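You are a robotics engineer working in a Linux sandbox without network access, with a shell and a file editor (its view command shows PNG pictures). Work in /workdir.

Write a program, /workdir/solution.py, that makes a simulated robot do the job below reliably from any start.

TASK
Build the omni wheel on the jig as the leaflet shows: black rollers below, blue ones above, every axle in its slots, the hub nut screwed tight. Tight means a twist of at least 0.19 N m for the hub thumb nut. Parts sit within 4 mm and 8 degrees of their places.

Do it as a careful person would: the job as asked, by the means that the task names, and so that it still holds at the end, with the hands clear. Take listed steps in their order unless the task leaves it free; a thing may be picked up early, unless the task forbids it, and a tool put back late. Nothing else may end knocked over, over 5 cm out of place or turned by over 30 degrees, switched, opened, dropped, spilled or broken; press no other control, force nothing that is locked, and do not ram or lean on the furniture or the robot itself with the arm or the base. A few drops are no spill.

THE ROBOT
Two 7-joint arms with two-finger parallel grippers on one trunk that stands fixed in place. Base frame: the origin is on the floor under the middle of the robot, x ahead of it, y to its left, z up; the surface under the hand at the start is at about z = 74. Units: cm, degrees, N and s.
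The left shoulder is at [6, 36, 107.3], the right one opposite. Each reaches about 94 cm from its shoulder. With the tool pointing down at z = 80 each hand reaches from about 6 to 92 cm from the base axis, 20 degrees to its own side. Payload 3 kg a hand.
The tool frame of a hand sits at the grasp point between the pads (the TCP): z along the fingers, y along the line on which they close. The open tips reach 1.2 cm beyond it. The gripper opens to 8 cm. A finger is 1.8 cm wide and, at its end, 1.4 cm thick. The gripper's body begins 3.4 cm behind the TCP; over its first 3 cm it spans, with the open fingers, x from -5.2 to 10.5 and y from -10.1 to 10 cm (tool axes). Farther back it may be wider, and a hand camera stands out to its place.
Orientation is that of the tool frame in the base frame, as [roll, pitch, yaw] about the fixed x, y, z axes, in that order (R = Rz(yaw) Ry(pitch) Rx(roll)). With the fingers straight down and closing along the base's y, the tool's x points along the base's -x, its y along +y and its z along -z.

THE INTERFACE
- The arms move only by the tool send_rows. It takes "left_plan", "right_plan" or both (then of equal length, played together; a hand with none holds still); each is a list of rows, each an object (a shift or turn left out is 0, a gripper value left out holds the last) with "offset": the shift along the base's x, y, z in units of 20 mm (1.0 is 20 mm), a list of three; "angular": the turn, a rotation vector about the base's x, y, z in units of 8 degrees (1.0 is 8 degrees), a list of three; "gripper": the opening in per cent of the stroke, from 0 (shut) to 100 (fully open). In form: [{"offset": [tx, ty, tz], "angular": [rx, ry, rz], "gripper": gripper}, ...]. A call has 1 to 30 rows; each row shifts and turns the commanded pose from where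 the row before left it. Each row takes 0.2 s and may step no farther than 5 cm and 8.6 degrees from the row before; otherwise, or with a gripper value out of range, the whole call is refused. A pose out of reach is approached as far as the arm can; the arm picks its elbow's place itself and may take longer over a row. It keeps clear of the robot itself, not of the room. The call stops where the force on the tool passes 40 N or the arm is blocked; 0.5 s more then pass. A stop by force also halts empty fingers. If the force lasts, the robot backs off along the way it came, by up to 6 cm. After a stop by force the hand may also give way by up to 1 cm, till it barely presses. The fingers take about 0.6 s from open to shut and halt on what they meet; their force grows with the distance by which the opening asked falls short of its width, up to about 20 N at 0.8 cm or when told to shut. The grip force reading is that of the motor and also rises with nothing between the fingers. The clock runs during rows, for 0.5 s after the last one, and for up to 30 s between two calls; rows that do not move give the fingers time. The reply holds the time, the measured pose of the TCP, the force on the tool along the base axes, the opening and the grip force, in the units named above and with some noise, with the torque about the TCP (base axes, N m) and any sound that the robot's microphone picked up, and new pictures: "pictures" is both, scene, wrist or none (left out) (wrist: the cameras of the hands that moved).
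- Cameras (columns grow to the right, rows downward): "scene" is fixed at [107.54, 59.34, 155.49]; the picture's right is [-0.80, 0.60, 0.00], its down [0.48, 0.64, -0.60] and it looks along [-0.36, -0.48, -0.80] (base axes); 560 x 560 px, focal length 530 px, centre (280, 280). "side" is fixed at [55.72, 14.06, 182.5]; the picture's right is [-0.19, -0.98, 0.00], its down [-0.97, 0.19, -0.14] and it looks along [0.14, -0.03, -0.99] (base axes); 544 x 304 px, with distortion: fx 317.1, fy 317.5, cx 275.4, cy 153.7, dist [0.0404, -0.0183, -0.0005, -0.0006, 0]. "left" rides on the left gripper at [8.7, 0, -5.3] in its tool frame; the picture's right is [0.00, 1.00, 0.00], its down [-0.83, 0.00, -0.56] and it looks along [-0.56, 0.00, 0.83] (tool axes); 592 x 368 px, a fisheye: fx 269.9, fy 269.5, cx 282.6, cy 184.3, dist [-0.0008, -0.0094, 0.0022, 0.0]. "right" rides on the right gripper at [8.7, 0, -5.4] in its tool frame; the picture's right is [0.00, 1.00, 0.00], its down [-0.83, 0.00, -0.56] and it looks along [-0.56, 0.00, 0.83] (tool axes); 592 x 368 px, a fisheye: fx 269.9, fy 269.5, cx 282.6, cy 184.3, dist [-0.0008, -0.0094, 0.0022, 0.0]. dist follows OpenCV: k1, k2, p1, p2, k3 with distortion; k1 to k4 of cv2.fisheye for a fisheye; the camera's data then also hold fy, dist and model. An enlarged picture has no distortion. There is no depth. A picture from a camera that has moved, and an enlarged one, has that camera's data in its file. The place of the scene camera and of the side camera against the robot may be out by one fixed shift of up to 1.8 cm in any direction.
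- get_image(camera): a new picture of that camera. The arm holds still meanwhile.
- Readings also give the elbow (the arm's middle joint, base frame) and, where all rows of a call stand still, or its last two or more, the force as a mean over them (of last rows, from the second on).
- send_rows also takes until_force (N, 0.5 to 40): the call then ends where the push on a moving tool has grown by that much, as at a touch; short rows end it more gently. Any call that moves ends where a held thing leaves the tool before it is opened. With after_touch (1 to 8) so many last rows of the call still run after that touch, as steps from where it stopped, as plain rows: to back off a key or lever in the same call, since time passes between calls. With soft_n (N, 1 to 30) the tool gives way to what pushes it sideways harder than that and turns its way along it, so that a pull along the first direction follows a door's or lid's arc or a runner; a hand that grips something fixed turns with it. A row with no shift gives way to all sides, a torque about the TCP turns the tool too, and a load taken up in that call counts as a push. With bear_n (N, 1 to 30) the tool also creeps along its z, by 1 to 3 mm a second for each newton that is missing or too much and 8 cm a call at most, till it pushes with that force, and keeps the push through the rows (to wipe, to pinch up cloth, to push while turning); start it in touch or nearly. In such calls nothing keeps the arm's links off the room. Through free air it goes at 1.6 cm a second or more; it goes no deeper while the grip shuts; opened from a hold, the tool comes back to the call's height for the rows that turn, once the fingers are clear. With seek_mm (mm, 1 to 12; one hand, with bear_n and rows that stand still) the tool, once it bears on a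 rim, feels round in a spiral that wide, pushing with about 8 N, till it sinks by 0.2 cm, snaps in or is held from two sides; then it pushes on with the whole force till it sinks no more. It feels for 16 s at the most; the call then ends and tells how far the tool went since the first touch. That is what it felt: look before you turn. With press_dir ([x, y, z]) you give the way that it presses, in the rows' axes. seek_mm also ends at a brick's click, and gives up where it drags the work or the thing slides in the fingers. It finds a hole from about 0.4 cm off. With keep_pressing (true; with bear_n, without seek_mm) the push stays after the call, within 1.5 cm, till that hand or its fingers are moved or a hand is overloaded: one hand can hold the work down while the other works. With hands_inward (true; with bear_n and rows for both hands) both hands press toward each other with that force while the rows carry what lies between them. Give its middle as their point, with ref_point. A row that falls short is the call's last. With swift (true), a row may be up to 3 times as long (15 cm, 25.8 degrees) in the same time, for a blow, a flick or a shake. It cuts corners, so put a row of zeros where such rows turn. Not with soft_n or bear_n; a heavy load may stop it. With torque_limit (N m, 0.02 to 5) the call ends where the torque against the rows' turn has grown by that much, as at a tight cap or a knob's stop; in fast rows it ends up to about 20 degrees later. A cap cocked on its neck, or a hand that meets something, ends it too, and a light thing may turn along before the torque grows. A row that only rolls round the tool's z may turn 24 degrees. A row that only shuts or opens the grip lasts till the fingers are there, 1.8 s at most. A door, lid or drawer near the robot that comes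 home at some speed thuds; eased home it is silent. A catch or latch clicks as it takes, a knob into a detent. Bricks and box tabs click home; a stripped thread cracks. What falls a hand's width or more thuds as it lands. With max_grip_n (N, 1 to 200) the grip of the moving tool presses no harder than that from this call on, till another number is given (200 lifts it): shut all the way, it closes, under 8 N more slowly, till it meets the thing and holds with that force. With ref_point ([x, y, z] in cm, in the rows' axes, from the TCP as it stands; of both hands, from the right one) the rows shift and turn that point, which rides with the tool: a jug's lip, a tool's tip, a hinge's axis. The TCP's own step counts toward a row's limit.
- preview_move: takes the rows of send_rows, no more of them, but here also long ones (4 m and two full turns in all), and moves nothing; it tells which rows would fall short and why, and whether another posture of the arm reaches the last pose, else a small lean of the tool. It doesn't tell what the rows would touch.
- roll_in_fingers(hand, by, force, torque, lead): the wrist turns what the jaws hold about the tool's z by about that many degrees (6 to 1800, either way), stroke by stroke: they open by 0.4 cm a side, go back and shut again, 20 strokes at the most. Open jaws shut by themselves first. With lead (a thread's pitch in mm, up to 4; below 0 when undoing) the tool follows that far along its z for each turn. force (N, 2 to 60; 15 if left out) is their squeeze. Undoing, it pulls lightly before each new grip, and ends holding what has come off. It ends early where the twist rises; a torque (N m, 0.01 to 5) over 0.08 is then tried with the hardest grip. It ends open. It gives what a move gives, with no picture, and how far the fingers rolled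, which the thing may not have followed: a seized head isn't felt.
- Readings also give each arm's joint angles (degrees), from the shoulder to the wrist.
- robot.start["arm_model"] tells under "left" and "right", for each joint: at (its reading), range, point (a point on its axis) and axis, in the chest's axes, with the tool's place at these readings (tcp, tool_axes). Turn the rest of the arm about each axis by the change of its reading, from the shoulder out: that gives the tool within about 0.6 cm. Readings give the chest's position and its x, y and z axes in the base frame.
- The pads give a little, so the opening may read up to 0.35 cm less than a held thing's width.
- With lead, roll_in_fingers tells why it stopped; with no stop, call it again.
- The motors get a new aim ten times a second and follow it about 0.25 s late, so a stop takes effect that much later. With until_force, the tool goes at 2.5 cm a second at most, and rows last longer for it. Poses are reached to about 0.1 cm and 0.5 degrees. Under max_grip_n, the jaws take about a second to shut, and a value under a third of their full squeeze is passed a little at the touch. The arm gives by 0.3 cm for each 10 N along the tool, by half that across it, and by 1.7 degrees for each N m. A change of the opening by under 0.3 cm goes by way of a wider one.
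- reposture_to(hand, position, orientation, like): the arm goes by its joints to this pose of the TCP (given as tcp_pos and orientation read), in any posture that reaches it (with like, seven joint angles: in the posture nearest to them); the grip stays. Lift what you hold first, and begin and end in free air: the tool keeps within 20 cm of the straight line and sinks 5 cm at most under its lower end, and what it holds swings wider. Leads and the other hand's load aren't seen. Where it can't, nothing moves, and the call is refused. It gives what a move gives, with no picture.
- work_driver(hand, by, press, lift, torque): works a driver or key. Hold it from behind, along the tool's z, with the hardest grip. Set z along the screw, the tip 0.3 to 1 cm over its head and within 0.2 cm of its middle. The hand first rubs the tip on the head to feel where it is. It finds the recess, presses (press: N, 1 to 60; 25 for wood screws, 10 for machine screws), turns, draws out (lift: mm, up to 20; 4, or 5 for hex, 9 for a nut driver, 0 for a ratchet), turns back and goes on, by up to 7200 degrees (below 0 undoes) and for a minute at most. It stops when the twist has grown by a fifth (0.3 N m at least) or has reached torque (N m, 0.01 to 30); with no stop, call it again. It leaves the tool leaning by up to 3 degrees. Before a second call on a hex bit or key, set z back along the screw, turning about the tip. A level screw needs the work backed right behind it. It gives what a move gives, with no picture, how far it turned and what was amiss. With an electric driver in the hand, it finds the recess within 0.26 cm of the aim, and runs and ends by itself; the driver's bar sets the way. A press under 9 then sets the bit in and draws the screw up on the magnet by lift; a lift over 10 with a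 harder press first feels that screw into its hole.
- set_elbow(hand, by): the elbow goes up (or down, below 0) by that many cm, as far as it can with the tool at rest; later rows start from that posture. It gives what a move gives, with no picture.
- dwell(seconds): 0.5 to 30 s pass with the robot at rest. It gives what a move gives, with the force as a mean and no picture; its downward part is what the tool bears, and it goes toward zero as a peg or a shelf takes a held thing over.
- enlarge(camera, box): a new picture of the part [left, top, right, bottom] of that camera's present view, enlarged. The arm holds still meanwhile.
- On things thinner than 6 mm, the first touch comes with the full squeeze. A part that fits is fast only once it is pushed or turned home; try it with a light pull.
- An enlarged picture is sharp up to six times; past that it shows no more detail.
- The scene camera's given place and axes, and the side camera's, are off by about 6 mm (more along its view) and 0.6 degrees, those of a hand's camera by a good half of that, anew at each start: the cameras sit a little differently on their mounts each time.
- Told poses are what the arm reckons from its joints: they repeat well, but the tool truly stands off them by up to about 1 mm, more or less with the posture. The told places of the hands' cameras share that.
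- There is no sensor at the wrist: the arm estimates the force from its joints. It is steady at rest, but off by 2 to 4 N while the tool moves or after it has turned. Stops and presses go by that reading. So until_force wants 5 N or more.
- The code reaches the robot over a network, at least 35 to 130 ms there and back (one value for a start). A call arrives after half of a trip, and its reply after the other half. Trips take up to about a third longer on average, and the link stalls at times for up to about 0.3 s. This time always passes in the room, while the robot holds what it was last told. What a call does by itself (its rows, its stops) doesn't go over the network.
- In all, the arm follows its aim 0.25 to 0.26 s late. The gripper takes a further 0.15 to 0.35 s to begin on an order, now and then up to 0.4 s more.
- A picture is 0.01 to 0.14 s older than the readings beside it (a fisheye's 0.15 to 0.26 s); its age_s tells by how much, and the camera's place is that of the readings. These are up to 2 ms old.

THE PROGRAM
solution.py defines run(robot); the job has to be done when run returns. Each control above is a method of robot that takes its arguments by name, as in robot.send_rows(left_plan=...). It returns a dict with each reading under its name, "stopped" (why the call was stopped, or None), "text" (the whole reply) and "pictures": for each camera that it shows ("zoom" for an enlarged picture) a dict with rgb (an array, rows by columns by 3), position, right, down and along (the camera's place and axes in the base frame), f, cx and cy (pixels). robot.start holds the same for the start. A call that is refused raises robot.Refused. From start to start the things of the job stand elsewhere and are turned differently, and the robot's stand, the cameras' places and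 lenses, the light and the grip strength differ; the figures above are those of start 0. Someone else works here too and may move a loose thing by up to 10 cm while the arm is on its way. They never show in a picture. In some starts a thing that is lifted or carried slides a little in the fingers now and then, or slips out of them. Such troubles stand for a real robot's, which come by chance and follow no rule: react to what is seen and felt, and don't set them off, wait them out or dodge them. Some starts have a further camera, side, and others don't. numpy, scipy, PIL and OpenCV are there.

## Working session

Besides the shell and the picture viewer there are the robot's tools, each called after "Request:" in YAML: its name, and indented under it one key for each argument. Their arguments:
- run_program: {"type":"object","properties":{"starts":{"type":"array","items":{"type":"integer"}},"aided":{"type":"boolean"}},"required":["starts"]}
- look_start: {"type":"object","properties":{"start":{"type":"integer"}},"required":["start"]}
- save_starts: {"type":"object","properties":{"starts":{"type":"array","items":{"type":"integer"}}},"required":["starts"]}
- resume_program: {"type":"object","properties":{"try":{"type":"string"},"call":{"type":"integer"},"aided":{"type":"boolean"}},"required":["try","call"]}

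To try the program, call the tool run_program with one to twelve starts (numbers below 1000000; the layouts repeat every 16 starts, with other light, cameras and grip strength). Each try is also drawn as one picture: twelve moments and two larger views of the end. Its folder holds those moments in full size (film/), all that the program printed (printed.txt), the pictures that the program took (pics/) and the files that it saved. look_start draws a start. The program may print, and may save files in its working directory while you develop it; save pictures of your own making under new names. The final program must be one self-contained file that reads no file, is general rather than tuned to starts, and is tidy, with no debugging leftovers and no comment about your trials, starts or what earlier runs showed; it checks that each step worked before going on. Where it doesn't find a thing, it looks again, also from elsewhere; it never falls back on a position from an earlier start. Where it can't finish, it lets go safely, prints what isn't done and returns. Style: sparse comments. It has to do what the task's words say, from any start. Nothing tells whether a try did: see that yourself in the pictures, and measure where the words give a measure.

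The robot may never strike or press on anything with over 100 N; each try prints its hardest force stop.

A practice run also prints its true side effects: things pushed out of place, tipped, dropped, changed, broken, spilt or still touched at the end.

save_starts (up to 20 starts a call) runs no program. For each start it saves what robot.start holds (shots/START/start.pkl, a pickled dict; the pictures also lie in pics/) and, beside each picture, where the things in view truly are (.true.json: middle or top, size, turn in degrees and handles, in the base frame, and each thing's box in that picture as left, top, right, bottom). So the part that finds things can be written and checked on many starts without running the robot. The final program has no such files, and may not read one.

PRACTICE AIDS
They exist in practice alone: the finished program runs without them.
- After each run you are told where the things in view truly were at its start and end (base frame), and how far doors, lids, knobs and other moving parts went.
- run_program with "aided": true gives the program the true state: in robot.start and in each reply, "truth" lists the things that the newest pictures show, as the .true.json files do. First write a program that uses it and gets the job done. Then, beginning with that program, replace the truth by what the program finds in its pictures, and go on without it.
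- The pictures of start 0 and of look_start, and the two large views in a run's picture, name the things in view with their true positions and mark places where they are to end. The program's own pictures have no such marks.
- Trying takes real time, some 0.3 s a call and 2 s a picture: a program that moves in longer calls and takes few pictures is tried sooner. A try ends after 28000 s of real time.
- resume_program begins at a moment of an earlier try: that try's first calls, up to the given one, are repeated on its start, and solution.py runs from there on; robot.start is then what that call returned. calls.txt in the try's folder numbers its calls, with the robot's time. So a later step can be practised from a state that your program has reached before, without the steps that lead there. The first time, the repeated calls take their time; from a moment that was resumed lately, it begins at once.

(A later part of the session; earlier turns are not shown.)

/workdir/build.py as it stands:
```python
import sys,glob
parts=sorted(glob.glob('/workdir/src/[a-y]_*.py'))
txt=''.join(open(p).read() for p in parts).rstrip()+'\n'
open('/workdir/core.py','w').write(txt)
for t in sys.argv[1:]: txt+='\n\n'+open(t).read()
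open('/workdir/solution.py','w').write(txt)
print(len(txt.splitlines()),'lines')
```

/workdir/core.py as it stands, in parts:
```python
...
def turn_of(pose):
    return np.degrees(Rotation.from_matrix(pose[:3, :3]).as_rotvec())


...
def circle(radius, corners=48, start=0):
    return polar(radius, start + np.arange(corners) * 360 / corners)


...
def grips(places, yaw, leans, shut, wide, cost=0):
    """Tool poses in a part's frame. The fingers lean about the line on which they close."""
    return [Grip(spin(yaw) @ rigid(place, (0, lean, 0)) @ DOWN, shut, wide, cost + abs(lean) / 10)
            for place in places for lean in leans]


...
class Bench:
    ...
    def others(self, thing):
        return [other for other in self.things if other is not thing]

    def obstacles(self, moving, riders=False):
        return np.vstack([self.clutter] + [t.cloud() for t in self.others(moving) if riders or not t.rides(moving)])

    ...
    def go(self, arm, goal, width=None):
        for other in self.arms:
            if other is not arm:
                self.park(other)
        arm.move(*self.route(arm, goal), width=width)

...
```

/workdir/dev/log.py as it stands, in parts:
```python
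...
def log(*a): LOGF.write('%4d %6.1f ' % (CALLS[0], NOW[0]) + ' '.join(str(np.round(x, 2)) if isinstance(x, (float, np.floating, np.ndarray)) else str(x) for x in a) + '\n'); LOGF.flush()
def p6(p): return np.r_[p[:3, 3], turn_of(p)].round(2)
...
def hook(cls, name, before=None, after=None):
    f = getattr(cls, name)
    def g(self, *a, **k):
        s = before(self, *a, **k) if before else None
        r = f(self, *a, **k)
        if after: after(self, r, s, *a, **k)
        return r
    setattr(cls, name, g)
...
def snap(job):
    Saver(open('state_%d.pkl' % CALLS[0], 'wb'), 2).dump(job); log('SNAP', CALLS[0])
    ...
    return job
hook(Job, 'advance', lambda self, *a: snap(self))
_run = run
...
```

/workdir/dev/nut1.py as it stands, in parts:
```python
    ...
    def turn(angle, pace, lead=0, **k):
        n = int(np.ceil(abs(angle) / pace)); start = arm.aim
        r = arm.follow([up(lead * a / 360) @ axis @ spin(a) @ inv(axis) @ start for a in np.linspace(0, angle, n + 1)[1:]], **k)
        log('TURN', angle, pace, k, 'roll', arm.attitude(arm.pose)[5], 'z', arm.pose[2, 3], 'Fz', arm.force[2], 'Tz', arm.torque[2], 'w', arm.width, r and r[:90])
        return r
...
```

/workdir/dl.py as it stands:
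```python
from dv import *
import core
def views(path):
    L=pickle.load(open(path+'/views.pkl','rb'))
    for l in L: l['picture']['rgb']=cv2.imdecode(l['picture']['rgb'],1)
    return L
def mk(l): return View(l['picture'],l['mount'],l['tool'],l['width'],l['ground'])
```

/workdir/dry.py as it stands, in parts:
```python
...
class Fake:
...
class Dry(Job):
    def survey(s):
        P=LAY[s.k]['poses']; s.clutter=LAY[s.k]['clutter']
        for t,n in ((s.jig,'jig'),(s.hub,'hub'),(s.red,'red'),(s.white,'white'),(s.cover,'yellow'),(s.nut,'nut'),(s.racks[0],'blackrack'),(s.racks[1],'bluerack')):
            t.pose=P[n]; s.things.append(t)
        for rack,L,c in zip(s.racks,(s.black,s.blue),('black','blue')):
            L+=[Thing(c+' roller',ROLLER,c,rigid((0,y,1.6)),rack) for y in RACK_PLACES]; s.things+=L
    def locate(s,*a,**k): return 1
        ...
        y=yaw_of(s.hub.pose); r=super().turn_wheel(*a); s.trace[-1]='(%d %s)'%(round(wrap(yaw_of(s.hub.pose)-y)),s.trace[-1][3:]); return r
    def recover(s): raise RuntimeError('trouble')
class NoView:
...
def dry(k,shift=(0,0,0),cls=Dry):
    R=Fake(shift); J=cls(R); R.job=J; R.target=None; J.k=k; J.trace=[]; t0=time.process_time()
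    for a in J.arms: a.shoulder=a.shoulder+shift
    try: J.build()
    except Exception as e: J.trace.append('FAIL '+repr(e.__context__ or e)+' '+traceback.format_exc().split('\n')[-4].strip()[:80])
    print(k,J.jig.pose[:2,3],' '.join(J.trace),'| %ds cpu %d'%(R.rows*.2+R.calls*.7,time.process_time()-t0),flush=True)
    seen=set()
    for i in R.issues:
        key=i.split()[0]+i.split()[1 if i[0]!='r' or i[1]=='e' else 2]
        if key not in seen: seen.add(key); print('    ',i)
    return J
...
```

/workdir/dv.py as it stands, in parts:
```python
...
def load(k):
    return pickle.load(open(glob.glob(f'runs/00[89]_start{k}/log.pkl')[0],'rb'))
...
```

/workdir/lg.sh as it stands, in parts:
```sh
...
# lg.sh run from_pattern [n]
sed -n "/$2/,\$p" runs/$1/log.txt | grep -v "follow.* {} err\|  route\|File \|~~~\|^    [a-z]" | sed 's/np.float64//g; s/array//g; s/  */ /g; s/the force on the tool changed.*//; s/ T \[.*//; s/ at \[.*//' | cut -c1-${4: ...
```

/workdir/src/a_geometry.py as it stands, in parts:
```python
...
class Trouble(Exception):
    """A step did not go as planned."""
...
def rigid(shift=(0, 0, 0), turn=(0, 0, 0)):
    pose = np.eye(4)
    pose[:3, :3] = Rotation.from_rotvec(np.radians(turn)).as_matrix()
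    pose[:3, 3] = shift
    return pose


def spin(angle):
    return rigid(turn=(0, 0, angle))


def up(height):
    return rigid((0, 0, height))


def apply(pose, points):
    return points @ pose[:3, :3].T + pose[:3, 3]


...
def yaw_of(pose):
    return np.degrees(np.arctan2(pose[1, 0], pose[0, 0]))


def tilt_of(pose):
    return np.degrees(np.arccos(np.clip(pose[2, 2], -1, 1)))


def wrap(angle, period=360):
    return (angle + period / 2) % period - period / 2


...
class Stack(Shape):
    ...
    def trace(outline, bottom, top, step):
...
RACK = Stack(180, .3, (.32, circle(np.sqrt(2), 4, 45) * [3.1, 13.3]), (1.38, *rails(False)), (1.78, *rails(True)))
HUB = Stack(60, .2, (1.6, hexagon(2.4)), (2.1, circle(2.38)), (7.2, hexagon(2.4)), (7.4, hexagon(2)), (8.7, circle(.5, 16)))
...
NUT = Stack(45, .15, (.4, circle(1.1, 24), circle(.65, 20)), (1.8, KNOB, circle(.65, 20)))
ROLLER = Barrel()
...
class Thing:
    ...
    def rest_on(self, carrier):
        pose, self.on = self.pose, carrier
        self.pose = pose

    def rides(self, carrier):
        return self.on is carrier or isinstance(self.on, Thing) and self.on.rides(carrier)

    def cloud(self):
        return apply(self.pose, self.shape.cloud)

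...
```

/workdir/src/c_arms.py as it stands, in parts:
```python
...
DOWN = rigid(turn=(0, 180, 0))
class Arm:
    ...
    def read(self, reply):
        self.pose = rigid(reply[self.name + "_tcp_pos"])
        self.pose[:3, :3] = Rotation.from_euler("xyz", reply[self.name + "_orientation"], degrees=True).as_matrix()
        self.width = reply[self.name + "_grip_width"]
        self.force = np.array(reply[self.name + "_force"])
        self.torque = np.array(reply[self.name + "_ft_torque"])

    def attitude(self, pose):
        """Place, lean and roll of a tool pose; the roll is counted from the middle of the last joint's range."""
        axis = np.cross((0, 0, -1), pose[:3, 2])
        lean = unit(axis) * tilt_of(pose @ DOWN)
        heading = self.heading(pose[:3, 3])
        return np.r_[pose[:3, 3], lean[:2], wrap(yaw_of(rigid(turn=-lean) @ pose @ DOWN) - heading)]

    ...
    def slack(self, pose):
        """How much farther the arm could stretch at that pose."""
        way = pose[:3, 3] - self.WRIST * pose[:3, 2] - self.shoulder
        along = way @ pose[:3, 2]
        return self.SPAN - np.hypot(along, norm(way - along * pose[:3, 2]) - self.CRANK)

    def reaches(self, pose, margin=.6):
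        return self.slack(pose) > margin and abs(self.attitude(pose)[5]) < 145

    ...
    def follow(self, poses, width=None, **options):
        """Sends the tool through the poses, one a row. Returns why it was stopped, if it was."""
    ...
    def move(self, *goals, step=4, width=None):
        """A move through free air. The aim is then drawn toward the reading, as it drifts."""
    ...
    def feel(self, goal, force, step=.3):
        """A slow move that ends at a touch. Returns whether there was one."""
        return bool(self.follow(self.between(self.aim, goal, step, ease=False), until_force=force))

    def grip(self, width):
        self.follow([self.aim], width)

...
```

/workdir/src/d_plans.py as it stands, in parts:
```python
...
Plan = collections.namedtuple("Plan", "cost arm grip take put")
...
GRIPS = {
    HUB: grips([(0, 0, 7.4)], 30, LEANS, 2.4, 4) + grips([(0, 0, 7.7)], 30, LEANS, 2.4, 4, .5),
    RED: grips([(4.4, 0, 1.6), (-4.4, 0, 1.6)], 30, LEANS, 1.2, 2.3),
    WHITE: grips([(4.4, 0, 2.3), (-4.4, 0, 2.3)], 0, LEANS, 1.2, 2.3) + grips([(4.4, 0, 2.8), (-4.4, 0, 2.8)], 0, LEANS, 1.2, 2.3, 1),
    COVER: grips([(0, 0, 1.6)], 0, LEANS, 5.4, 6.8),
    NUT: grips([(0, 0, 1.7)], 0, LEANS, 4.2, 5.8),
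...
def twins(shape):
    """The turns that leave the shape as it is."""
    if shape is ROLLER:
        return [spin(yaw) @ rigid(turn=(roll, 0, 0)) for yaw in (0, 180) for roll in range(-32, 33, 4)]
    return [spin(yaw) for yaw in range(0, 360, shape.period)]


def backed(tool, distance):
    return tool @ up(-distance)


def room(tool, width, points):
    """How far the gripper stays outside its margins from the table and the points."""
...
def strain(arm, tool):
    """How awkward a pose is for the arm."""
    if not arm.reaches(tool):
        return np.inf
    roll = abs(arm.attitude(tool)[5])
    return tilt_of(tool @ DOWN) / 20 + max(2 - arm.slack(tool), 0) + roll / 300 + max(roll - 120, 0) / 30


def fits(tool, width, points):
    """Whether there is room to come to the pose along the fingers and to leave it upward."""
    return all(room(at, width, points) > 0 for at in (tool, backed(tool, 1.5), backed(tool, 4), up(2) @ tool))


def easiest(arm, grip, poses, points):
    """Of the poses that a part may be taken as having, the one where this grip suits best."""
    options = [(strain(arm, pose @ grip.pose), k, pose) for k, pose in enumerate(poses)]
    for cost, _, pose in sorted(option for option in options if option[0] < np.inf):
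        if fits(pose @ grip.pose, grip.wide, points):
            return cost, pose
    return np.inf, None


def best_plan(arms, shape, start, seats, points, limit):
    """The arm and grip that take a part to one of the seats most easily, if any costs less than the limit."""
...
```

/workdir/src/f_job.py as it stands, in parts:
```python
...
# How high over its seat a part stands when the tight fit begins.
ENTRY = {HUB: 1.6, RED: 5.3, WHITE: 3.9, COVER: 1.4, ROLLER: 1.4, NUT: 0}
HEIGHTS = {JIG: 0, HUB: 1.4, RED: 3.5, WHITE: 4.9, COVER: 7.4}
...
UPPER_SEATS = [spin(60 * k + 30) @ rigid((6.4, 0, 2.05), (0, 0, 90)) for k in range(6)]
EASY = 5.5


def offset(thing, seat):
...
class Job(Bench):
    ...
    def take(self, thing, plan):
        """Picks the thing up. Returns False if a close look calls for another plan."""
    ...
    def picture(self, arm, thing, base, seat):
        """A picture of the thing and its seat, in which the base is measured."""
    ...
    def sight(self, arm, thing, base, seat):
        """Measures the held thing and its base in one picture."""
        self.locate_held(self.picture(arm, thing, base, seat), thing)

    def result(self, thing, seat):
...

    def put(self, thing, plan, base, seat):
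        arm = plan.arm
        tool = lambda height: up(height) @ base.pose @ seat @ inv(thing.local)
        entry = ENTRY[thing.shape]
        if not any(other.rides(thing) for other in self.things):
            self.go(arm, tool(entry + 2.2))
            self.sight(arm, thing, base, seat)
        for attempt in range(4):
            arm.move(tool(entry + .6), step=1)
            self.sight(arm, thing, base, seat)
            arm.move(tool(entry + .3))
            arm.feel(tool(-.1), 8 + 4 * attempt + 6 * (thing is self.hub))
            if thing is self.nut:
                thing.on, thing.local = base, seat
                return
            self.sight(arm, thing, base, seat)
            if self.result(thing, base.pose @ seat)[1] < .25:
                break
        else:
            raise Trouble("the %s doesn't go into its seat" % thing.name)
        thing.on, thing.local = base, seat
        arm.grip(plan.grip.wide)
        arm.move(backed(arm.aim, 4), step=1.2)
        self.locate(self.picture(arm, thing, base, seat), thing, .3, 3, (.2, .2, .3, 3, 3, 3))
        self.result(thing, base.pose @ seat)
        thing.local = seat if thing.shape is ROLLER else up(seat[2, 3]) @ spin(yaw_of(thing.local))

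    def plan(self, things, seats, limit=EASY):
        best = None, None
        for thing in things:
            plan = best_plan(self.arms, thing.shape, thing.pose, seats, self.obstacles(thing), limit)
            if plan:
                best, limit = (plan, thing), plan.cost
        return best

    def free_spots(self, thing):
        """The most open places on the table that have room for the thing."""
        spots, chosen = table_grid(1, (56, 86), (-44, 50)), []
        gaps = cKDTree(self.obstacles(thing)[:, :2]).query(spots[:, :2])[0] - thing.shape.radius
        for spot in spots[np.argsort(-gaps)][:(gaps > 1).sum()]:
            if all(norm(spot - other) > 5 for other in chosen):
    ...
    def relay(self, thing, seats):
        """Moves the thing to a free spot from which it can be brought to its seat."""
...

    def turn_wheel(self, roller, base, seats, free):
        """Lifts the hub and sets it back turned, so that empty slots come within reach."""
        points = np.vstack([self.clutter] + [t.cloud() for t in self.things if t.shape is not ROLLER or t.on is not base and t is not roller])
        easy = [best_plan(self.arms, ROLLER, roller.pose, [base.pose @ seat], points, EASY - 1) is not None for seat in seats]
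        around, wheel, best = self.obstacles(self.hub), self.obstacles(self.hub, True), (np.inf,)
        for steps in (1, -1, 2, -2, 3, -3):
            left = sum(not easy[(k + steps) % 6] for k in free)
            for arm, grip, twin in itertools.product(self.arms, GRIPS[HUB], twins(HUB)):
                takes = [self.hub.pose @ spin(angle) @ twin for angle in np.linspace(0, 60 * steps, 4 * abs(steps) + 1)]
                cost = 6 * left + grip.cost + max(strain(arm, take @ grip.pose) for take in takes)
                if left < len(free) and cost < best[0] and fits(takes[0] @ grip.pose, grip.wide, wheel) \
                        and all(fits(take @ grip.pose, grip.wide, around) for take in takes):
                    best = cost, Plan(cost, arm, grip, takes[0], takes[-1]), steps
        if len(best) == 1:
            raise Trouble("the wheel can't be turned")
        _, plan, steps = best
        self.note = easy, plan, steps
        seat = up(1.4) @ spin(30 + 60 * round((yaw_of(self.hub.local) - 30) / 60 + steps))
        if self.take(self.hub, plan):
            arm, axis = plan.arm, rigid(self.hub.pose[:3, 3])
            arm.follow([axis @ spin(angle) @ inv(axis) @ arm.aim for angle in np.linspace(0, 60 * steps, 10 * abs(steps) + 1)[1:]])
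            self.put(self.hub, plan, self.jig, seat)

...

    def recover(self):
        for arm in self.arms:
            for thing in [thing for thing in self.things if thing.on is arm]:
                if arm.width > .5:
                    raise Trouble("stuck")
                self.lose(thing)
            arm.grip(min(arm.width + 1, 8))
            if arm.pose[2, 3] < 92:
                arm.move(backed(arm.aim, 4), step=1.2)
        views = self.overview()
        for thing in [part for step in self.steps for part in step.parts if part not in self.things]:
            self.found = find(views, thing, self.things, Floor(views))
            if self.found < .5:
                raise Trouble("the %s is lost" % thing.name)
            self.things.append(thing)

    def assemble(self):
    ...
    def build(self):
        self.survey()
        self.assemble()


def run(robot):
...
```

Request:
resume_program:
  try: "014_start12"
  call: 58

```text
start 12: the program ran to its end; ended at 227 s after 48 calls; force stops 0; side effects: ow nut is still touched; picture: runs/015_start12/film.png
truly, at the start (base frame, cm): wheel hub middle [86.8, -40.0, 78.3], turned -58.0 degrees; red spoke plate middle [80.2, 15.4, 74.7], turned -176.0 degrees; white spoke plate middle [80.5, -21.4, 75.2], turned -48.0 degrees; yellow cover plate middle [68.6, 33.1, 74.7], turned -94.0 degrees; black roller middle [62.0, 21.6, 75.6], turned -90.0 degrees; black roller middle [62.0, 17.0, 75.6], turned -90.0 degrees; black roller middle [62.0, 12.4, 75.6], turned -90.0 degrees; black roller middle [62.0, 7.8, 75.6], turned -90.0 degrees; black roller middle [62.0, 3.2, 75.6], turned -90.0 degrees; black roller middle [62.0, -1.4, 75.6], turned -90.0 degrees; blue roller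 middle [62.0, -10.4, 75.6], turned -90.0 degrees; blue roller middle [62.0, -15.0, 75.6], turned -90.0 degrees; blue roller middle [62.0, -19.6, 75.6], turned -90.0 degrees; blue roller middle [62.0, -24.2, 75.6], turned -90.0 degrees; blue roller middle [62.0, -28.8, 75.6], turned -90.0 degrees; blue roller middle [62.0, -33.4, 75.6], turned -90.0 degrees
truly, at the end (base frame, cm): wheel hub middle [78.0, -6.0, 79.7], turned -32.0 degrees; red spoke plate middle [80.2, 15.4, 74.7], turned -176.0 degrees; white spoke plate middle [80.5, -21.4, 75.2], turned -48.0 degrees; yellow cover plate middle [68.6, 33.1, 74.7], turned -94.0 degrees; black roller middle [62.0, 21.6, 75.6], turned -90.0 degrees; black roller middle [62.0, 17.0, 75.6], turned -90.0 degrees; black roller middle [62.0, 12.4, 75.6], turned -90.0 degrees; black roller middle [62.0, 7.8, 75.6], turned -90.0 degrees; black roller middle [62.0, 3.2, 75.6], turned -90.0 degrees; black roller middle [62.0, -1.4, 75.6], turned -90.0 degrees; blue roller middle [62.0, -10.4, 75.6], turned -90.0 degrees; blue roller middle [62.0, -15.0, 75.6], turned -90.0 degrees; blue roller middle [62.0, -19.6, 75.6], turned -90.0 degrees; blue roller middle [62.0, -24.2, 75.6], turned -90.0 degrees; blue roller middle [62.0, -28.8, 75.6], turned -90.0 degrees; blue roller middle [62.0, -33.4, 75.6], turned -90.0 degrees
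```

```bash
cd /workdir && grep "TURN\|HEIGHT\|SOUND\|Error\|STOP" runs/015_start12/log.txt | sed 's/np.float64//g; s/array//g; s/  */ /g' | cut -c1-190; grep "nut match" runs/015_start12/log.txt | sed 's/  */ /g' | cut -c1-150
```

```text
 59 128.8 TURN 90 8 {} roll 97.49 z 86.1 Fz -2.1 Tz -0.21 w 4.08 None
 60 129.9 STOP send_rows stopped in row 3 (right hand): the torque grew by the amount asked; the commanded pose is now the measured one
 60 129.9 TURN -90 8 {'torque_limit': 0.1} roll 88.45 z 86.05 Fz -1.0 Tz -0.15 w 4.08 stopped in row 3 (right hand): the torque grew by the amount asked; the commanded pose is 
 61 131.0 TURN 9.04 8 {} roll 97.17 z 86.01 Fz -2.2 Tz 0.1 w 4.08 None
 62 134.0 TURN -90 8 {'torque_limit': 0.2} roll 7.67 z 85.98 Fz 2.2 Tz -0.07 w 4.08 None
 63 137.1 TURN 89.5 8 {} roll 96.61 z 86.03 Fz -0.3 Tz -0.06 w 4.08 None
 64 140.1 TURN -90 8 {'torque_limit': 0.3} roll 7.49 z 86.01 Fz 1.9 Tz -0.03 w 4.08 None
 65 143.2 TURN 89.13 8 {} roll 95.75 z 86.0 Fz 2.1 Tz 0.1 w 4.08 None
 66 144.2 TURN -10 5 {} roll 86.18 z 85.97 Fz 2.0 Tz -0.05 w 4.08 None
 67 145.6 STOP send_rows stopped in row 3 (right hand): the torque grew by the amount asked; the commanded pose is now the measured one
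 67 145.6 TURN -60 8 {'torque_limit': 0.1} roll 70.38 z 85.95 Fz -1.3 Tz 0.2 w 4.08 stopped in row 3 (right hand): the torque grew by the amount asked; the commanded pose is 
 68 147.1 TURN 26.62 8 {} roll 96.71 z 85.98 Fz -0.3 Tz -0.01 w 4.08 None
 72 152.4 TURN -90 8 {} roll 6.66 z 85.68 Fz 5.1 Tz 0.07 w 4.08 None
 73 155.4 TURN -90 8 {} roll -83.59 z 85.65 Fz 6.5 Tz 0.09 w 4.08 None
 74 155.4 HEIGHT held 8.67
 76 162.3 TURN 180 8 {} roll 96.84 z 85.44 Fz 0.1 Tz -0.02 w 5.37 None
 77 162.3 HEIGHT free 8.63 -60.41
 79 167.6 TURN -90 8 {} roll 7.1 z 85.45 Fz -0.3 Tz 0.09 w 4.08 None
 80 170.6 TURN -90 8 {} roll -83.24 z 85.42 Fz 2.6 Tz -0.01 w 4.08 None
 81 170.6 HEIGHT held 8.61
 83 177.7 TURN 180 8 {} roll 97.15 z 85.42 Fz -0.5 Tz 0.0 w 5.37 None
 84 177.7 HEIGHT free 8.58 119.62
 86 182.8 TURN -90 8 {} roll 6.77 z 85.43 Fz 0.9 Tz 0.28 w 4.08 None
 87 186.6 TURN -90 8 {} roll -82.83 z 85.42 Fz 4.9 Tz 0.12 w 4.08 None
 88 186.6 HEIGHT held 8.53
 90 194.5 TURN 180 8 {} roll 97.24 z 85.4 Fz -1.7 Tz 0.14 w 5.37 None
 91 194.5 HEIGHT free 8.49 -59.58
 93 199.7 TURN -90 8 {} roll 7.07 z 85.43 Fz 0.1 Tz 0.01 w 4.08 None
 94 202.9 TURN -90 8 {} roll -83.05 z 85.42 Fz 3.1 Tz 0.14 w 4.08 None
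 95 202.9 HEIGHT held 8.43
 97 209.7 TURN 180 8 {} roll 97.41 z 85.43 Fz 0.3 Tz 0.03 w 5.4 None
 98 209.7 HEIGHT free 8.37 120.96
 100 214.8 TURN -90 8 {} roll 7.19 z 85.42 Fz 0.9 Tz 0.05 w 4.08 None
 101 217.9 TURN -90 8 {} roll -83.11 z 85.39 Fz 3.3 Tz 0.08 w 4.08 None
 102 217.9 HEIGHT held 8.29
 104 224.7 TURN 180 8 {} roll 97.35 z 85.5 Fz 0.6 Tz 0.08 w 5.37 None
 105 224.7 HEIGHT free 8.31 -57.83
 69 147.1 held 1 nut match 0.96 moved [ 0.03 0.11 -0.05] [ 0.1 0.04 -0.02] at [ 77.97 -5.85 84.33 0.01 0.06 119.4 ]
 74 155.4 held 2 nut match 0.93 moved [-0.09 0.15 0.01] [-0.14 -0.47 -0.02] at [ 77.84 -5.87 84.02 0.3 -0.58 -60.92]
 77 162.3 locate 3 nut match 0.97 moved [ 0.17 -0.27 -0.05] [-0. 0.79 0.51] at [ 78.01 -6.14 83.97 -0.11 0.13 -60.41]
 81 170.6 held 4 nut match 0.93 moved [-0.03 -0.02 0.01] [-0.43 -0.72 0.08] at [ 77.76 -5.84 83.93 -1.33 -0.41 119.66]
 84 177.7 locate 5 nut match 0.97 moved [ 0.21 -0.12 0.01] [ 0.27 1.3 -0.05] at [ 77.96 -5.96 83.94 0.19 0.1 119.62]
 88 186.6 held 6 nut match 0.94 moved [-0.08 0.11 -0.06] [-0.21 -0.66 0.17] at [ 77.76 -5.86 83.84 0.43 -1.15 -59.81]
 91 194.5 locate 7 nut match 0.96 moved [ 0.23 -0.05 0.03] [0.2 1.38 0.23] at [ 77.99 -5.91 83.88 -0.11 0.21 -59.58]
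 95 202.9 held 8 nut match 0.9 moved [-0.05 0.12 -0.06] [-0.3 -1.04 0.27] at [ 77.72 -5.85 83.77 -1.6 -0.59 120.69]
 98 209.7 locate 9 nut match 0.96 moved [ 0.23 -0.07 -0. ] [0.22 1.64 0.27] at [ 77.96 -5.92 83.77 0.26 0.15 120.96]
 102 217.9 held 10 nut match 0.42 moved [-0.02 0.07 -0.08] [-0.48 -0.23 0.09] at [ 77.82 -6. 83.63 -0.08 -0.66 -59.04]
 105 224.7 locate 11 nut match 0.96 moved [0.12 0.1 0.06] [0.62 0.77 1.22] at [ 77.94 -5.9 83.69 0.09 0.36 -57.83]
```

```bash
cd /workdir && python3 - <<'EOF'
p='src/a_geometry.py'; s=open(p).read()
s=s.replace('''def apply(pose, points):''','''def about(point, angle):
    """A turn about the upright line through the point."""
    return rigid(point) @ spin(angle) @ rigid(-point)


def apply(pose, points):''')
open(p,'w').write(s)
p='src/c_arms.py'; s=open(p).read()
s=s.replace('''    def grip(self, width):''','''    def turn(self, point, angle, pace=8, lead=0, **options):
        """Goes round the upright line through the point, rising by the lead for each full turn."""
        angles = np.linspace(0, angle, int(abs(angle) / pace) + 2)[1:]
        return self.follow([up(lead * a / 360) @ about(point, a) @ self.aim for a in angles], **options)

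    def grip(self, width):''')
open(p,'w').write(s)
p='src/d_plans.py'; s=open(p).read()
s=s.replace('''def easiest(''','''def span(arm, tool, width, point, points):
    """How far the tool can go round the upright line through the point, clockwise and the other way."""
    def free(angle):
        turned = about(point, angle) @ tool
        return arm.reaches(turned) and room(turned, width, points) > 0

    return [way * len(list(itertools.takewhile(free, way * np.arange(1, 30)))) for way in (-10, 10)]


def easiest(''')
open(p,'w').write(s)

p='src/f_job.py'; s=open(p).read()
a=s.index("    def put(self"); b=s.index("    def plan(self")
s=s[:a]+'''    def put(self, thing, plan, base, seat):
        arm = plan.arm
        tool = lambda height: up(height) @ base.pose @ seat @ inv(thing.local)
        entry = ENTRY[thing.shape]
        if not any(other.rides(thing) for other in self.things):
            self.go(arm, tool(entry + 2.2))
            self.sight(arm, thing, base, seat)
        for attempt in range(4):
            arm.move(tool(entry + .6), step=1)
            self.sight(arm, thing, base, seat)
            arm.move(tool(entry + .3))
            arm.feel(tool(-.1), 8 + 4 * attempt + 6 * (thing is self.hub))
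            self.sight(arm, thing, base, seat)
            if self.result(thing, base.pose @ seat)[1] < .25:
                break
        else:
            raise Trouble("the %s doesn't go into its seat" % thing.name)
        thing.on, thing.local = base, seat
        arm.grip(plan.grip.wide)
        arm.move(backed(arm.aim, 4), step=1.2)
        self.locate(self.picture(arm, thing, base, seat), thing, .3, 3, (.2, .2, .3, 3, 3, 3))
        self.result(thing, base.pose @ seat)
        thing.local = seat if thing.shape is ROLLER else up(seat[2, 3]) @ spin(yaw_of(thing.local))

    def start_nut(self, plan, seat):
        """Sets the nut on the tip of the thread and turns it as far as one grip allows."""
        arm, nut, cover = plan.arm, self.nut, self.cover
        tool = lambda height: up(height) @ cover.pose @ seat @ inv(nut.local)
        low, high = span(arm, tool(0), plan.grip.wide, cover.pose[:3, 3], self.obstacles(nut))
        seat = seat @ spin(high)
        self.go(arm, tool(2.2))
        for height in (.6, .3):
            self.sight(arm, nut, cover, seat)
            arm.move(tool(height), step=1)
        arm.feel(tool(-.35), 8)
        arm.turn(nut.pose[:3, 3], low - high, lead=PITCH, torque_limit=TWIST)
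        nut.rest_on(cover)
        arm.aim = arm.pose
        arm.grip(plan.grip.wide)
        arm.move(backed(arm.aim, 3), step=1.2)

    def thread_left(self, arm):
        """Measures the nut on the thread. Returns how far it stands over the cover."""
        nut, cover = self.nut, self.cover
        view = self.picture(arm, nut, cover, up(1.5))
        nut.local = up(nut.local[2, 3]) @ spin(yaw_of(nut.local))
        match = self.locate(view, nut, .3, 22, (.2, .2, .3, 2, 2, 8))
        if match < .5 or norm(nut.local[:2, 3]) > .4 or tilt_of(nut.local) > 8:
            raise Trouble("the nut isn't on the thread")
        return nut.local[2, 3] - 1.5

    def screw(self):
        """Screws the nut down stroke by stroke, till it holds against the twist."""
        nut, points, options = self.nut, self.obstacles(self.nut), []
        for arm, grip in itertools.product(self.arms, GRIPS[NUT]):
            cost, pose = easiest(arm, grip, [self.cover.pose @ up(1.5) @ twin for twin in twins(NUT)], points)
            if pose is not None:
                low, high = span(arm, pose @ grip.pose, grip.wide, pose[:3, 3], points)
                options.append((grip.cost + (low - high) / 50, arm, grip, yaw_of(pose) + high, high - low))
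        _, arm, grip, yaw, stroke = min(options, key=lambda option: option[0])
        tool = lambda: rigid(nut.pose[:3, 3], (0, 0, yaw)) @ grip.pose
        self.go(arm, backed(tool(), 3), grip.wide)
        for _ in range(int(14 * 360 / stroke)):
            left = self.thread_left(arm)
            self.note = left, stroke
            if left < .2:
                return self.tighten(arm, grip, tool, stroke)
            arm.move(tool(), step=1)
            arm.grip(0)
            if left > .95:
                arm.follow([up(-.3) @ arm.aim])
            start = arm.aim
            arm.turn(nut.pose[:3, 3], -stroke, lead=PITCH, torque_limit=TWIST)
            arm.aim = arm.pose
            arm.grip(grip.wide)
            arm.turn(nut.pose[:3, 3], wrap(yaw_of(start @ inv(arm.aim)) - 170) + 170)
        raise Trouble("the nut doesn't run down its thread")

    def tighten(self, arm, grip, tool, stroke):
        pass

'''+s[b:]
a=s.index("    def turn_wheel(self"); b=s.index("    def recover(self")
s=s[:a]+'''    def turn_wheel(self, easy, free):
        """Lifts the hub and sets it back turned, so that empty slots come to where they are easy to fill."""
        hub, best = self.hub, (np.inf,)
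        around, wheel = self.obstacles(hub), self.obstacles(hub, True)
        for arm, grip, twin in itertools.product(self.arms, GRIPS[HUB], twins(HUB)):
            tool = hub.pose @ twin @ grip.pose
            if grip.cost < 2.1 and arm.reaches(tool) and fits(tool, grip.wide, wheel):
                low, high = span(arm, tool, grip.wide, hub.pose[:3, 3], around)
                for steps in range(-(-low // 60), high // 60 + 1):
                    left = sum(not easy[(k + steps) % 6] for k in free)
                    cost = 6 * left + grip.cost + abs(steps) / 2 + strain(arm, tool)
                    if left < len(free) and cost < best[0]:
                        best = cost, Plan(cost, arm, grip, hub.pose @ twin, None), steps
        if len(best) == 1:
            raise Trouble("the wheel can't be turned")
        _, plan, steps = best
        self.note = easy, plan, steps
        seat = up(1.4) @ spin(30 + 60 * round((yaw_of(hub.local) - 30) / 60 + steps))
        if self.take(hub, plan):
            if plan.arm.turn(hub.pose[:3, 3], 60 * steps, 6):
                raise Trouble("the wheel was stopped as it was turned")
            self.put(hub, plan, self.jig, seat)

    def advance(self, parts, base, seats):
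        """Brings one of a step's parts to a seat, or prepares for that."""
        loose = [part for part in parts if part.on is not base]
        free = [k for k, seat in enumerate(seats) if all(norm(part.local[:3, 3] - seat[:3, 3]) > 1 for part in parts if part.on is base)]
        places = [base.pose @ seats[k] for k in free]
        plan, thing = self.plan(loose, places, 2 * EASY if loose[0] in self.relayed else EASY)
        if plan:
            seat = inv(base.pose) @ plan.put @ inv(plan.take) @ thing.pose
            if self.take(thing, plan):
                self.start_nut(plan, seat) if thing is self.nut else self.put(thing, plan, base, seat)
            return
        for roller in loose if len(seats) > 1 else ():
            points = np.vstack([self.clutter] + [t.cloud() for t in self.others(roller) if t not in parts or t in loose])
            easy = [best_plan(self.arms, ROLLER, roller.pose, [base.pose @ seat], points, EASY - 1) is not None for seat in seats]
            if any(easy):
                return self.turn_wheel(easy, free)
        self.relay(loose[0], places)

'''+s[b:]
s=s.replace("EASY = 5.5\n","EASY = 5.5\nPITCH, TWIST = .15, .35\n").replace(", NUT: 0}","}")
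s=s.replace("        self.assemble()\n","        self.assemble()\n        self.screw()\n")
open(p,'w').write(s)
p='dev/log.py'; s=open(p).read()
s=s.replace("hook(Job, 'advance',","hook(Job, 'screw', lambda self: snap(self))\nhook(Job, 'tighten', lambda self, *a: snap(self))\nhook(Job, 'thread_left', after=lambda self, r, s, arm: log('LEFT', r, p6(self.nut.local)))\nhook(Job, 'advance',")
open(p,'w').write(s)
p='dry.py'; s=open(p).read()
s=s.replace("    def recover(s)","    def thread_left(s,arm):\n        s.left=getattr(s,'left',1.3)-.3; s.robot.target=s.nut; s.robot.shut=4.1; s.nut.local=up(1.5+s.left); return s.left\n    def tighten(s,arm,grip,tool,stroke): s.trace.append('screw %s %d lean %.0f'%(arm.name,stroke,tilt_of(tool()@DOWN)))\n    def recover(s)")
s=s.replace("R.job=J;","R.job=J; J.racks[0].shape=J.racks[1].shape=RACK;")
open(p,'w').write(s)
EOF
python3 build.py dev/log.py; export OMP_NUM_THREADS=1; (timeout 570 python3 dry.py 0 0 0 1 2 3 4 5 6 7 > /tmp/d1.txt 2>&1 &  timeout 570 python3 dry.py 0 0 8 9 10 11 12 13 14 15 > /tmp/d2.txt 2>&1; wait); cat /tmp/d1.txt /tmp/d2.txt | sed 's/bla/b/g; s/blu/B/g'
```

```text
1320 lines
0 [78.  9.] hubL1 redL1 bL1 bL1 bL1 bR2 (-120 L1) bL1 bR2 whiR2 BL0 BL0 BL0 BL1 (-120 L1) BL0 BL1 covL0 nutR5 screw left 280 lean 0 | 539s cpu 21
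1 [78.   9.1] relay hubR0 hubL0 redL0 bL1 bL1 bL1 (-180 L2) bL1 bL1 bL1 whiR2 BL0 BL0 BL0 BL1 (-120 L1) BL0 BL1 covL0 nutR5 screw left 280 lean 0 | 551s cpu 21
2 [83.   9.1] relay hubR2 hubL2 redL1 bL1 bL1 bL1 (-60 L14) bL1 (-60 L8) bL1 (-60 L2) bL1 relay whiR2 whiR5 BL0 BL1 BR1 (-60 L15) BR1 (-60 L9) BR1 (-60 L3) BR1 covL2 relay nutR0 nutL5 screw left 110 lean 10 | 715s cpu 33
3 [78. -6.] relay hubR8 hubR0 redL2 bL1 bR1 bL1 bR1 (-120 R1) bL1 bR1 whiR0 BR0 BR0 BR0 BR1 (-120 R1) BR1 BR1 covL4 nutR0 screw right 280 lean 0 | 581s cpu 25
4 [78.  4.] hubR3 redL1 bL1 bR1 bL1 bR2 (-120 L1) bL1 bR2 whiR0> BR0 BL0 BL1 BL2 (-120 L1) BR0 BL0 covL0 relay nutR7 nutL0 screw left 280 lean 0 | 615s cpu 33
5 [78.  4.] hubR3 redL0 bL1 bR1 bL1 (-180 L2) bL1 bR1 bL1 whiR0> BR0 BL0 BL1 BL2 (-120 L1) BR0 BL0 covL0 nutR2 screw left 280 lean 0 | 570s cpu 19
6 [78. -1.] hubR2 redL0 bL1 bR1 bL1 bR1 (-120 R3) bL1 bR2 whiR0 BR0 BR0 BL1 (-180 R4) BR0 BR0 BL1 covL2 relay FAIL Trouble('the nut is out of reach') def recover(s): raise RuntimeError('trouble') | 485s cpu 26
7 [78. 14.] relay hubR0 hubL0 redL0 bL1 bL1 bL1 (-180 L2) bL1 bL1 bL1 whiL3 BL0 BL0 BL0 BL1 (-120 L1) BL0 BL0 covL0 relay nutR0 nutL0 screw left 280 lean 0 | 559s cpu 28
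8 [78.  -5.9] relay hubR12 hubR0 redL2 bL1 bR1 bL1 bR1 (-120 R1) bL1 bR1 whiR0 BR0 BR0 BR0 BR1 (-120 R1) BR1 BR1 covL4 nutR0 screw right 280 lean 0 | 580s cpu 25
9 [78.  4.] hubR3 redL0 bL1 bR1 bL1 bR2 (-120 L1) bL1 bR2 whiR0 BR0 BL0 BL1 BL2 (-120 L1) BR0 BL0 covL0 nutR2 screw left 280 lean 0 | 573s cpu 21
10 [78.  4.] hubR3 redL0 bL1 bR1 bL1 bR2 (-120 L1) bL1 bR2 whiR0 BR0 BL0 BL1 BL2 (-120 L1) BR0 BL0 covL0 nutR2 screw left 280 lean 0 | 572s cpu 19
11 [78. 14.] relay hubR7 hubL0 redL0 bL1 bL1 bL1 (-180 L2) bL1 bL1 bL1 whiL1 BL0 BL0 BL0 BL1 (-120 L1) BL0 BL0 covL0 nutL4 screw left 280 lean 0 | 524s cpu 26
12 [78.  -5.9] hubR2 redL2 bL1 bR1 bL1 bR1 (-120 R1) bL1 bR1 whiR0 BR0 BR0 BR0 BR1 (-120 R1) BR1 BR1 covL4 nutR0 screw right 280 lean 0 | 561s cpu 23
13 [78.  4.] hubR3 redL1 bL1 bR1 bL1 bR2 (-120 L1) bL1 bR2 whiR3 BR0 BL0 BL1 BL2 (-120 L1) BR0 BL0 covL0 nutR3 screw left 280 lean 0 | 573s cpu 22
14 [78.   4.1] hubR3 redL0 bL1 bR1 bL1 bR2 (-120 L1) bL1 bR2 whiR0 BR0 BL0 BL1 BL2 (-120 L1) BR0 BL0 covL0 nutR2 screw left 280 lean 0 | 572s cpu 19
15 [78. -1.] hubR2 redL0 bL1 bR1 bL1 (-180 R4) bL1 bR1 bL1 whiR0 BR0 BR0 BL1 (-180 R4) BR0 BR0 BL1 covL2 nutR1 screw right 280 lean 0 | 611s cpu 21
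```

```bash
cd /workdir && cat > t.py <<'EOF'
from dry import *
R=Fake(0); J=Dry(R); J.k=6; J.racks[0].shape=J.racks[1].shape=RACK; J.survey()
arm=J.arms[1]; pts=J.clutter
for g in GRIPS[NUT]+grips([(0,0,1.7)],0,(-20,-30),4.2,5.8):
    print(turn_of(g.pose@DOWN).round(),['%.1f/%.0f/%.1f'%(arm.slack(t),arm.attitude(t)[5],min(room(a,5.8,pts) for a in (t,backed(t,4),up(2)@t))) for t in [J.nut.pose@tw@g.pose for tw in twins(NUT)] if arm.slack(t)>-1])
import matplotlib; 
EOF
python3 t.py 2>&1 | grep -v "Trace\|File\|import\|Module"; python3 - <<'EOF'
import sys; sys.path.insert(0,'/workdir')
import os; os.chdir('/workdir')
from dl import *
V=[view(l) for l in load(22) if l['tag']=='survey']
L=pickle.load(open('layouts.pkl','rb'))[6]; c=L['clutter']
im=np.zeros((168*4,92*4,3),np.uint8)
for p in c[np.argsort(c[:,2])]: cv2.circle(im,(int((p[0]-36)*4),int((84-p[1])*4)),2,(80,int(60+(p[2]-74)*7),int((p[2]-74)*8)),-1)
for n,p in L['poses'].items(): cv2.circle(im,(int((p[0,3]-36)*4),int((84-p[1,3])*4)),8 if n=='nut' else 3,(255,255,255),1)
cv2.imwrite('v/a.jpg',np.hstack([im,cv2.resize(np.uint8(V[2].rgb[:,:,::-1]),(672,672))]))
EOF
```

```text
[ 0. -0.  0.] []
[ 0. 10.  0.] []
[  0. -10.   0.] []
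[ 0. 20.  0.] []
[ 0. 30.  0.] ['-0.5/104/-1.6', '0.3/149/0.1']
[ 0. 40.  0.] ['0.7/104/-1.1', '1.4/149/0.1']
[ 0. 48.  0.] ['1.2/104/-1.0', '1.8/149/0.1']
[  0. -20.   0.] []
[  0. -30.   0.] ['0.3/-31/0.0', '-0.5/-76/-1.6']
    ^^^^^^^^^^^^^^^^^
```

View /workdir/v/a.jpg

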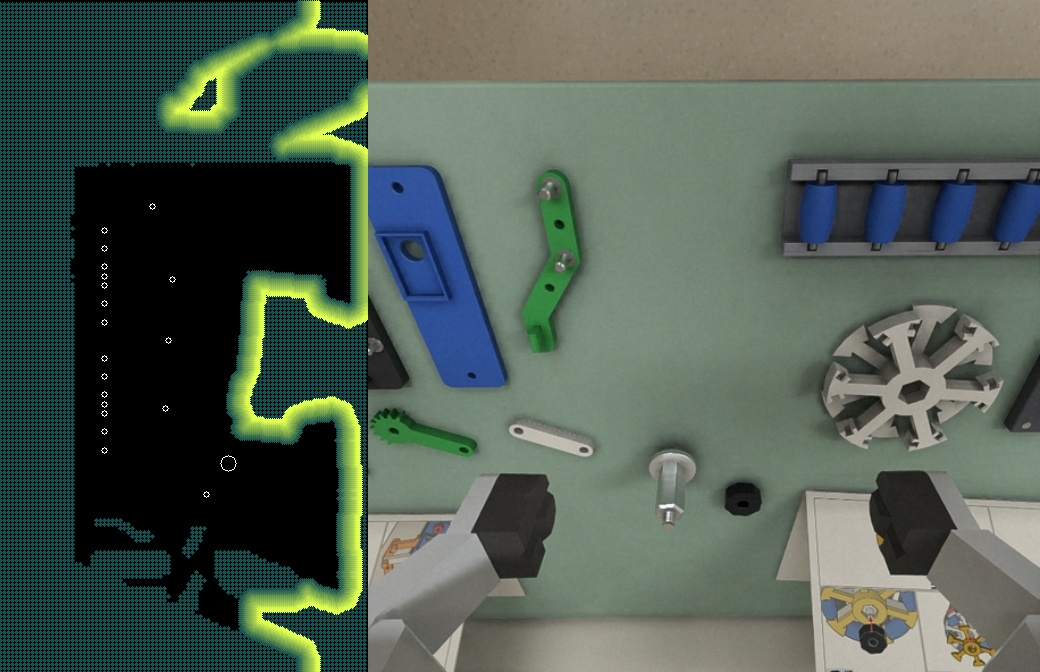

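```bash
cd /workdir && sed -i 's/    return \[spin(yaw) for yaw in range(0, 360, shape.period)\]/    return [spin(yaw) for yaw in range(0, 360, 15 if shape is NUT else shape.period)]/' src/d_plans.py && python3 build.py dev/log.py && OMP_NUM_THREADS=1 python3 dry.py 0 0 6 4 | sed 's/bla/b/g; s/blu/B/g'
```

```text
1320 lines
6 [78. -1.] hubR2 redL0 bL1 bR1 bL1 bR1 (-120 R3) bL1 bR2 whiR0 BR0 BR0 BL1 (-180 R4) BR0 BR0 BL1 covL2 relay nutR9 nutR1 screw right 280 lean 0 | 616s cpu 37
4 [78.  4.] hubR3 redL1 bL1 bR1 bL1 bR2 (-120 L1) bL1 bR2 whiR0> BR0 BL0 BL1 BL2 (-120 L1) BR0 BL0 covL0 nutR5 screw left 280 lean 0 | 580s cpu 17
```

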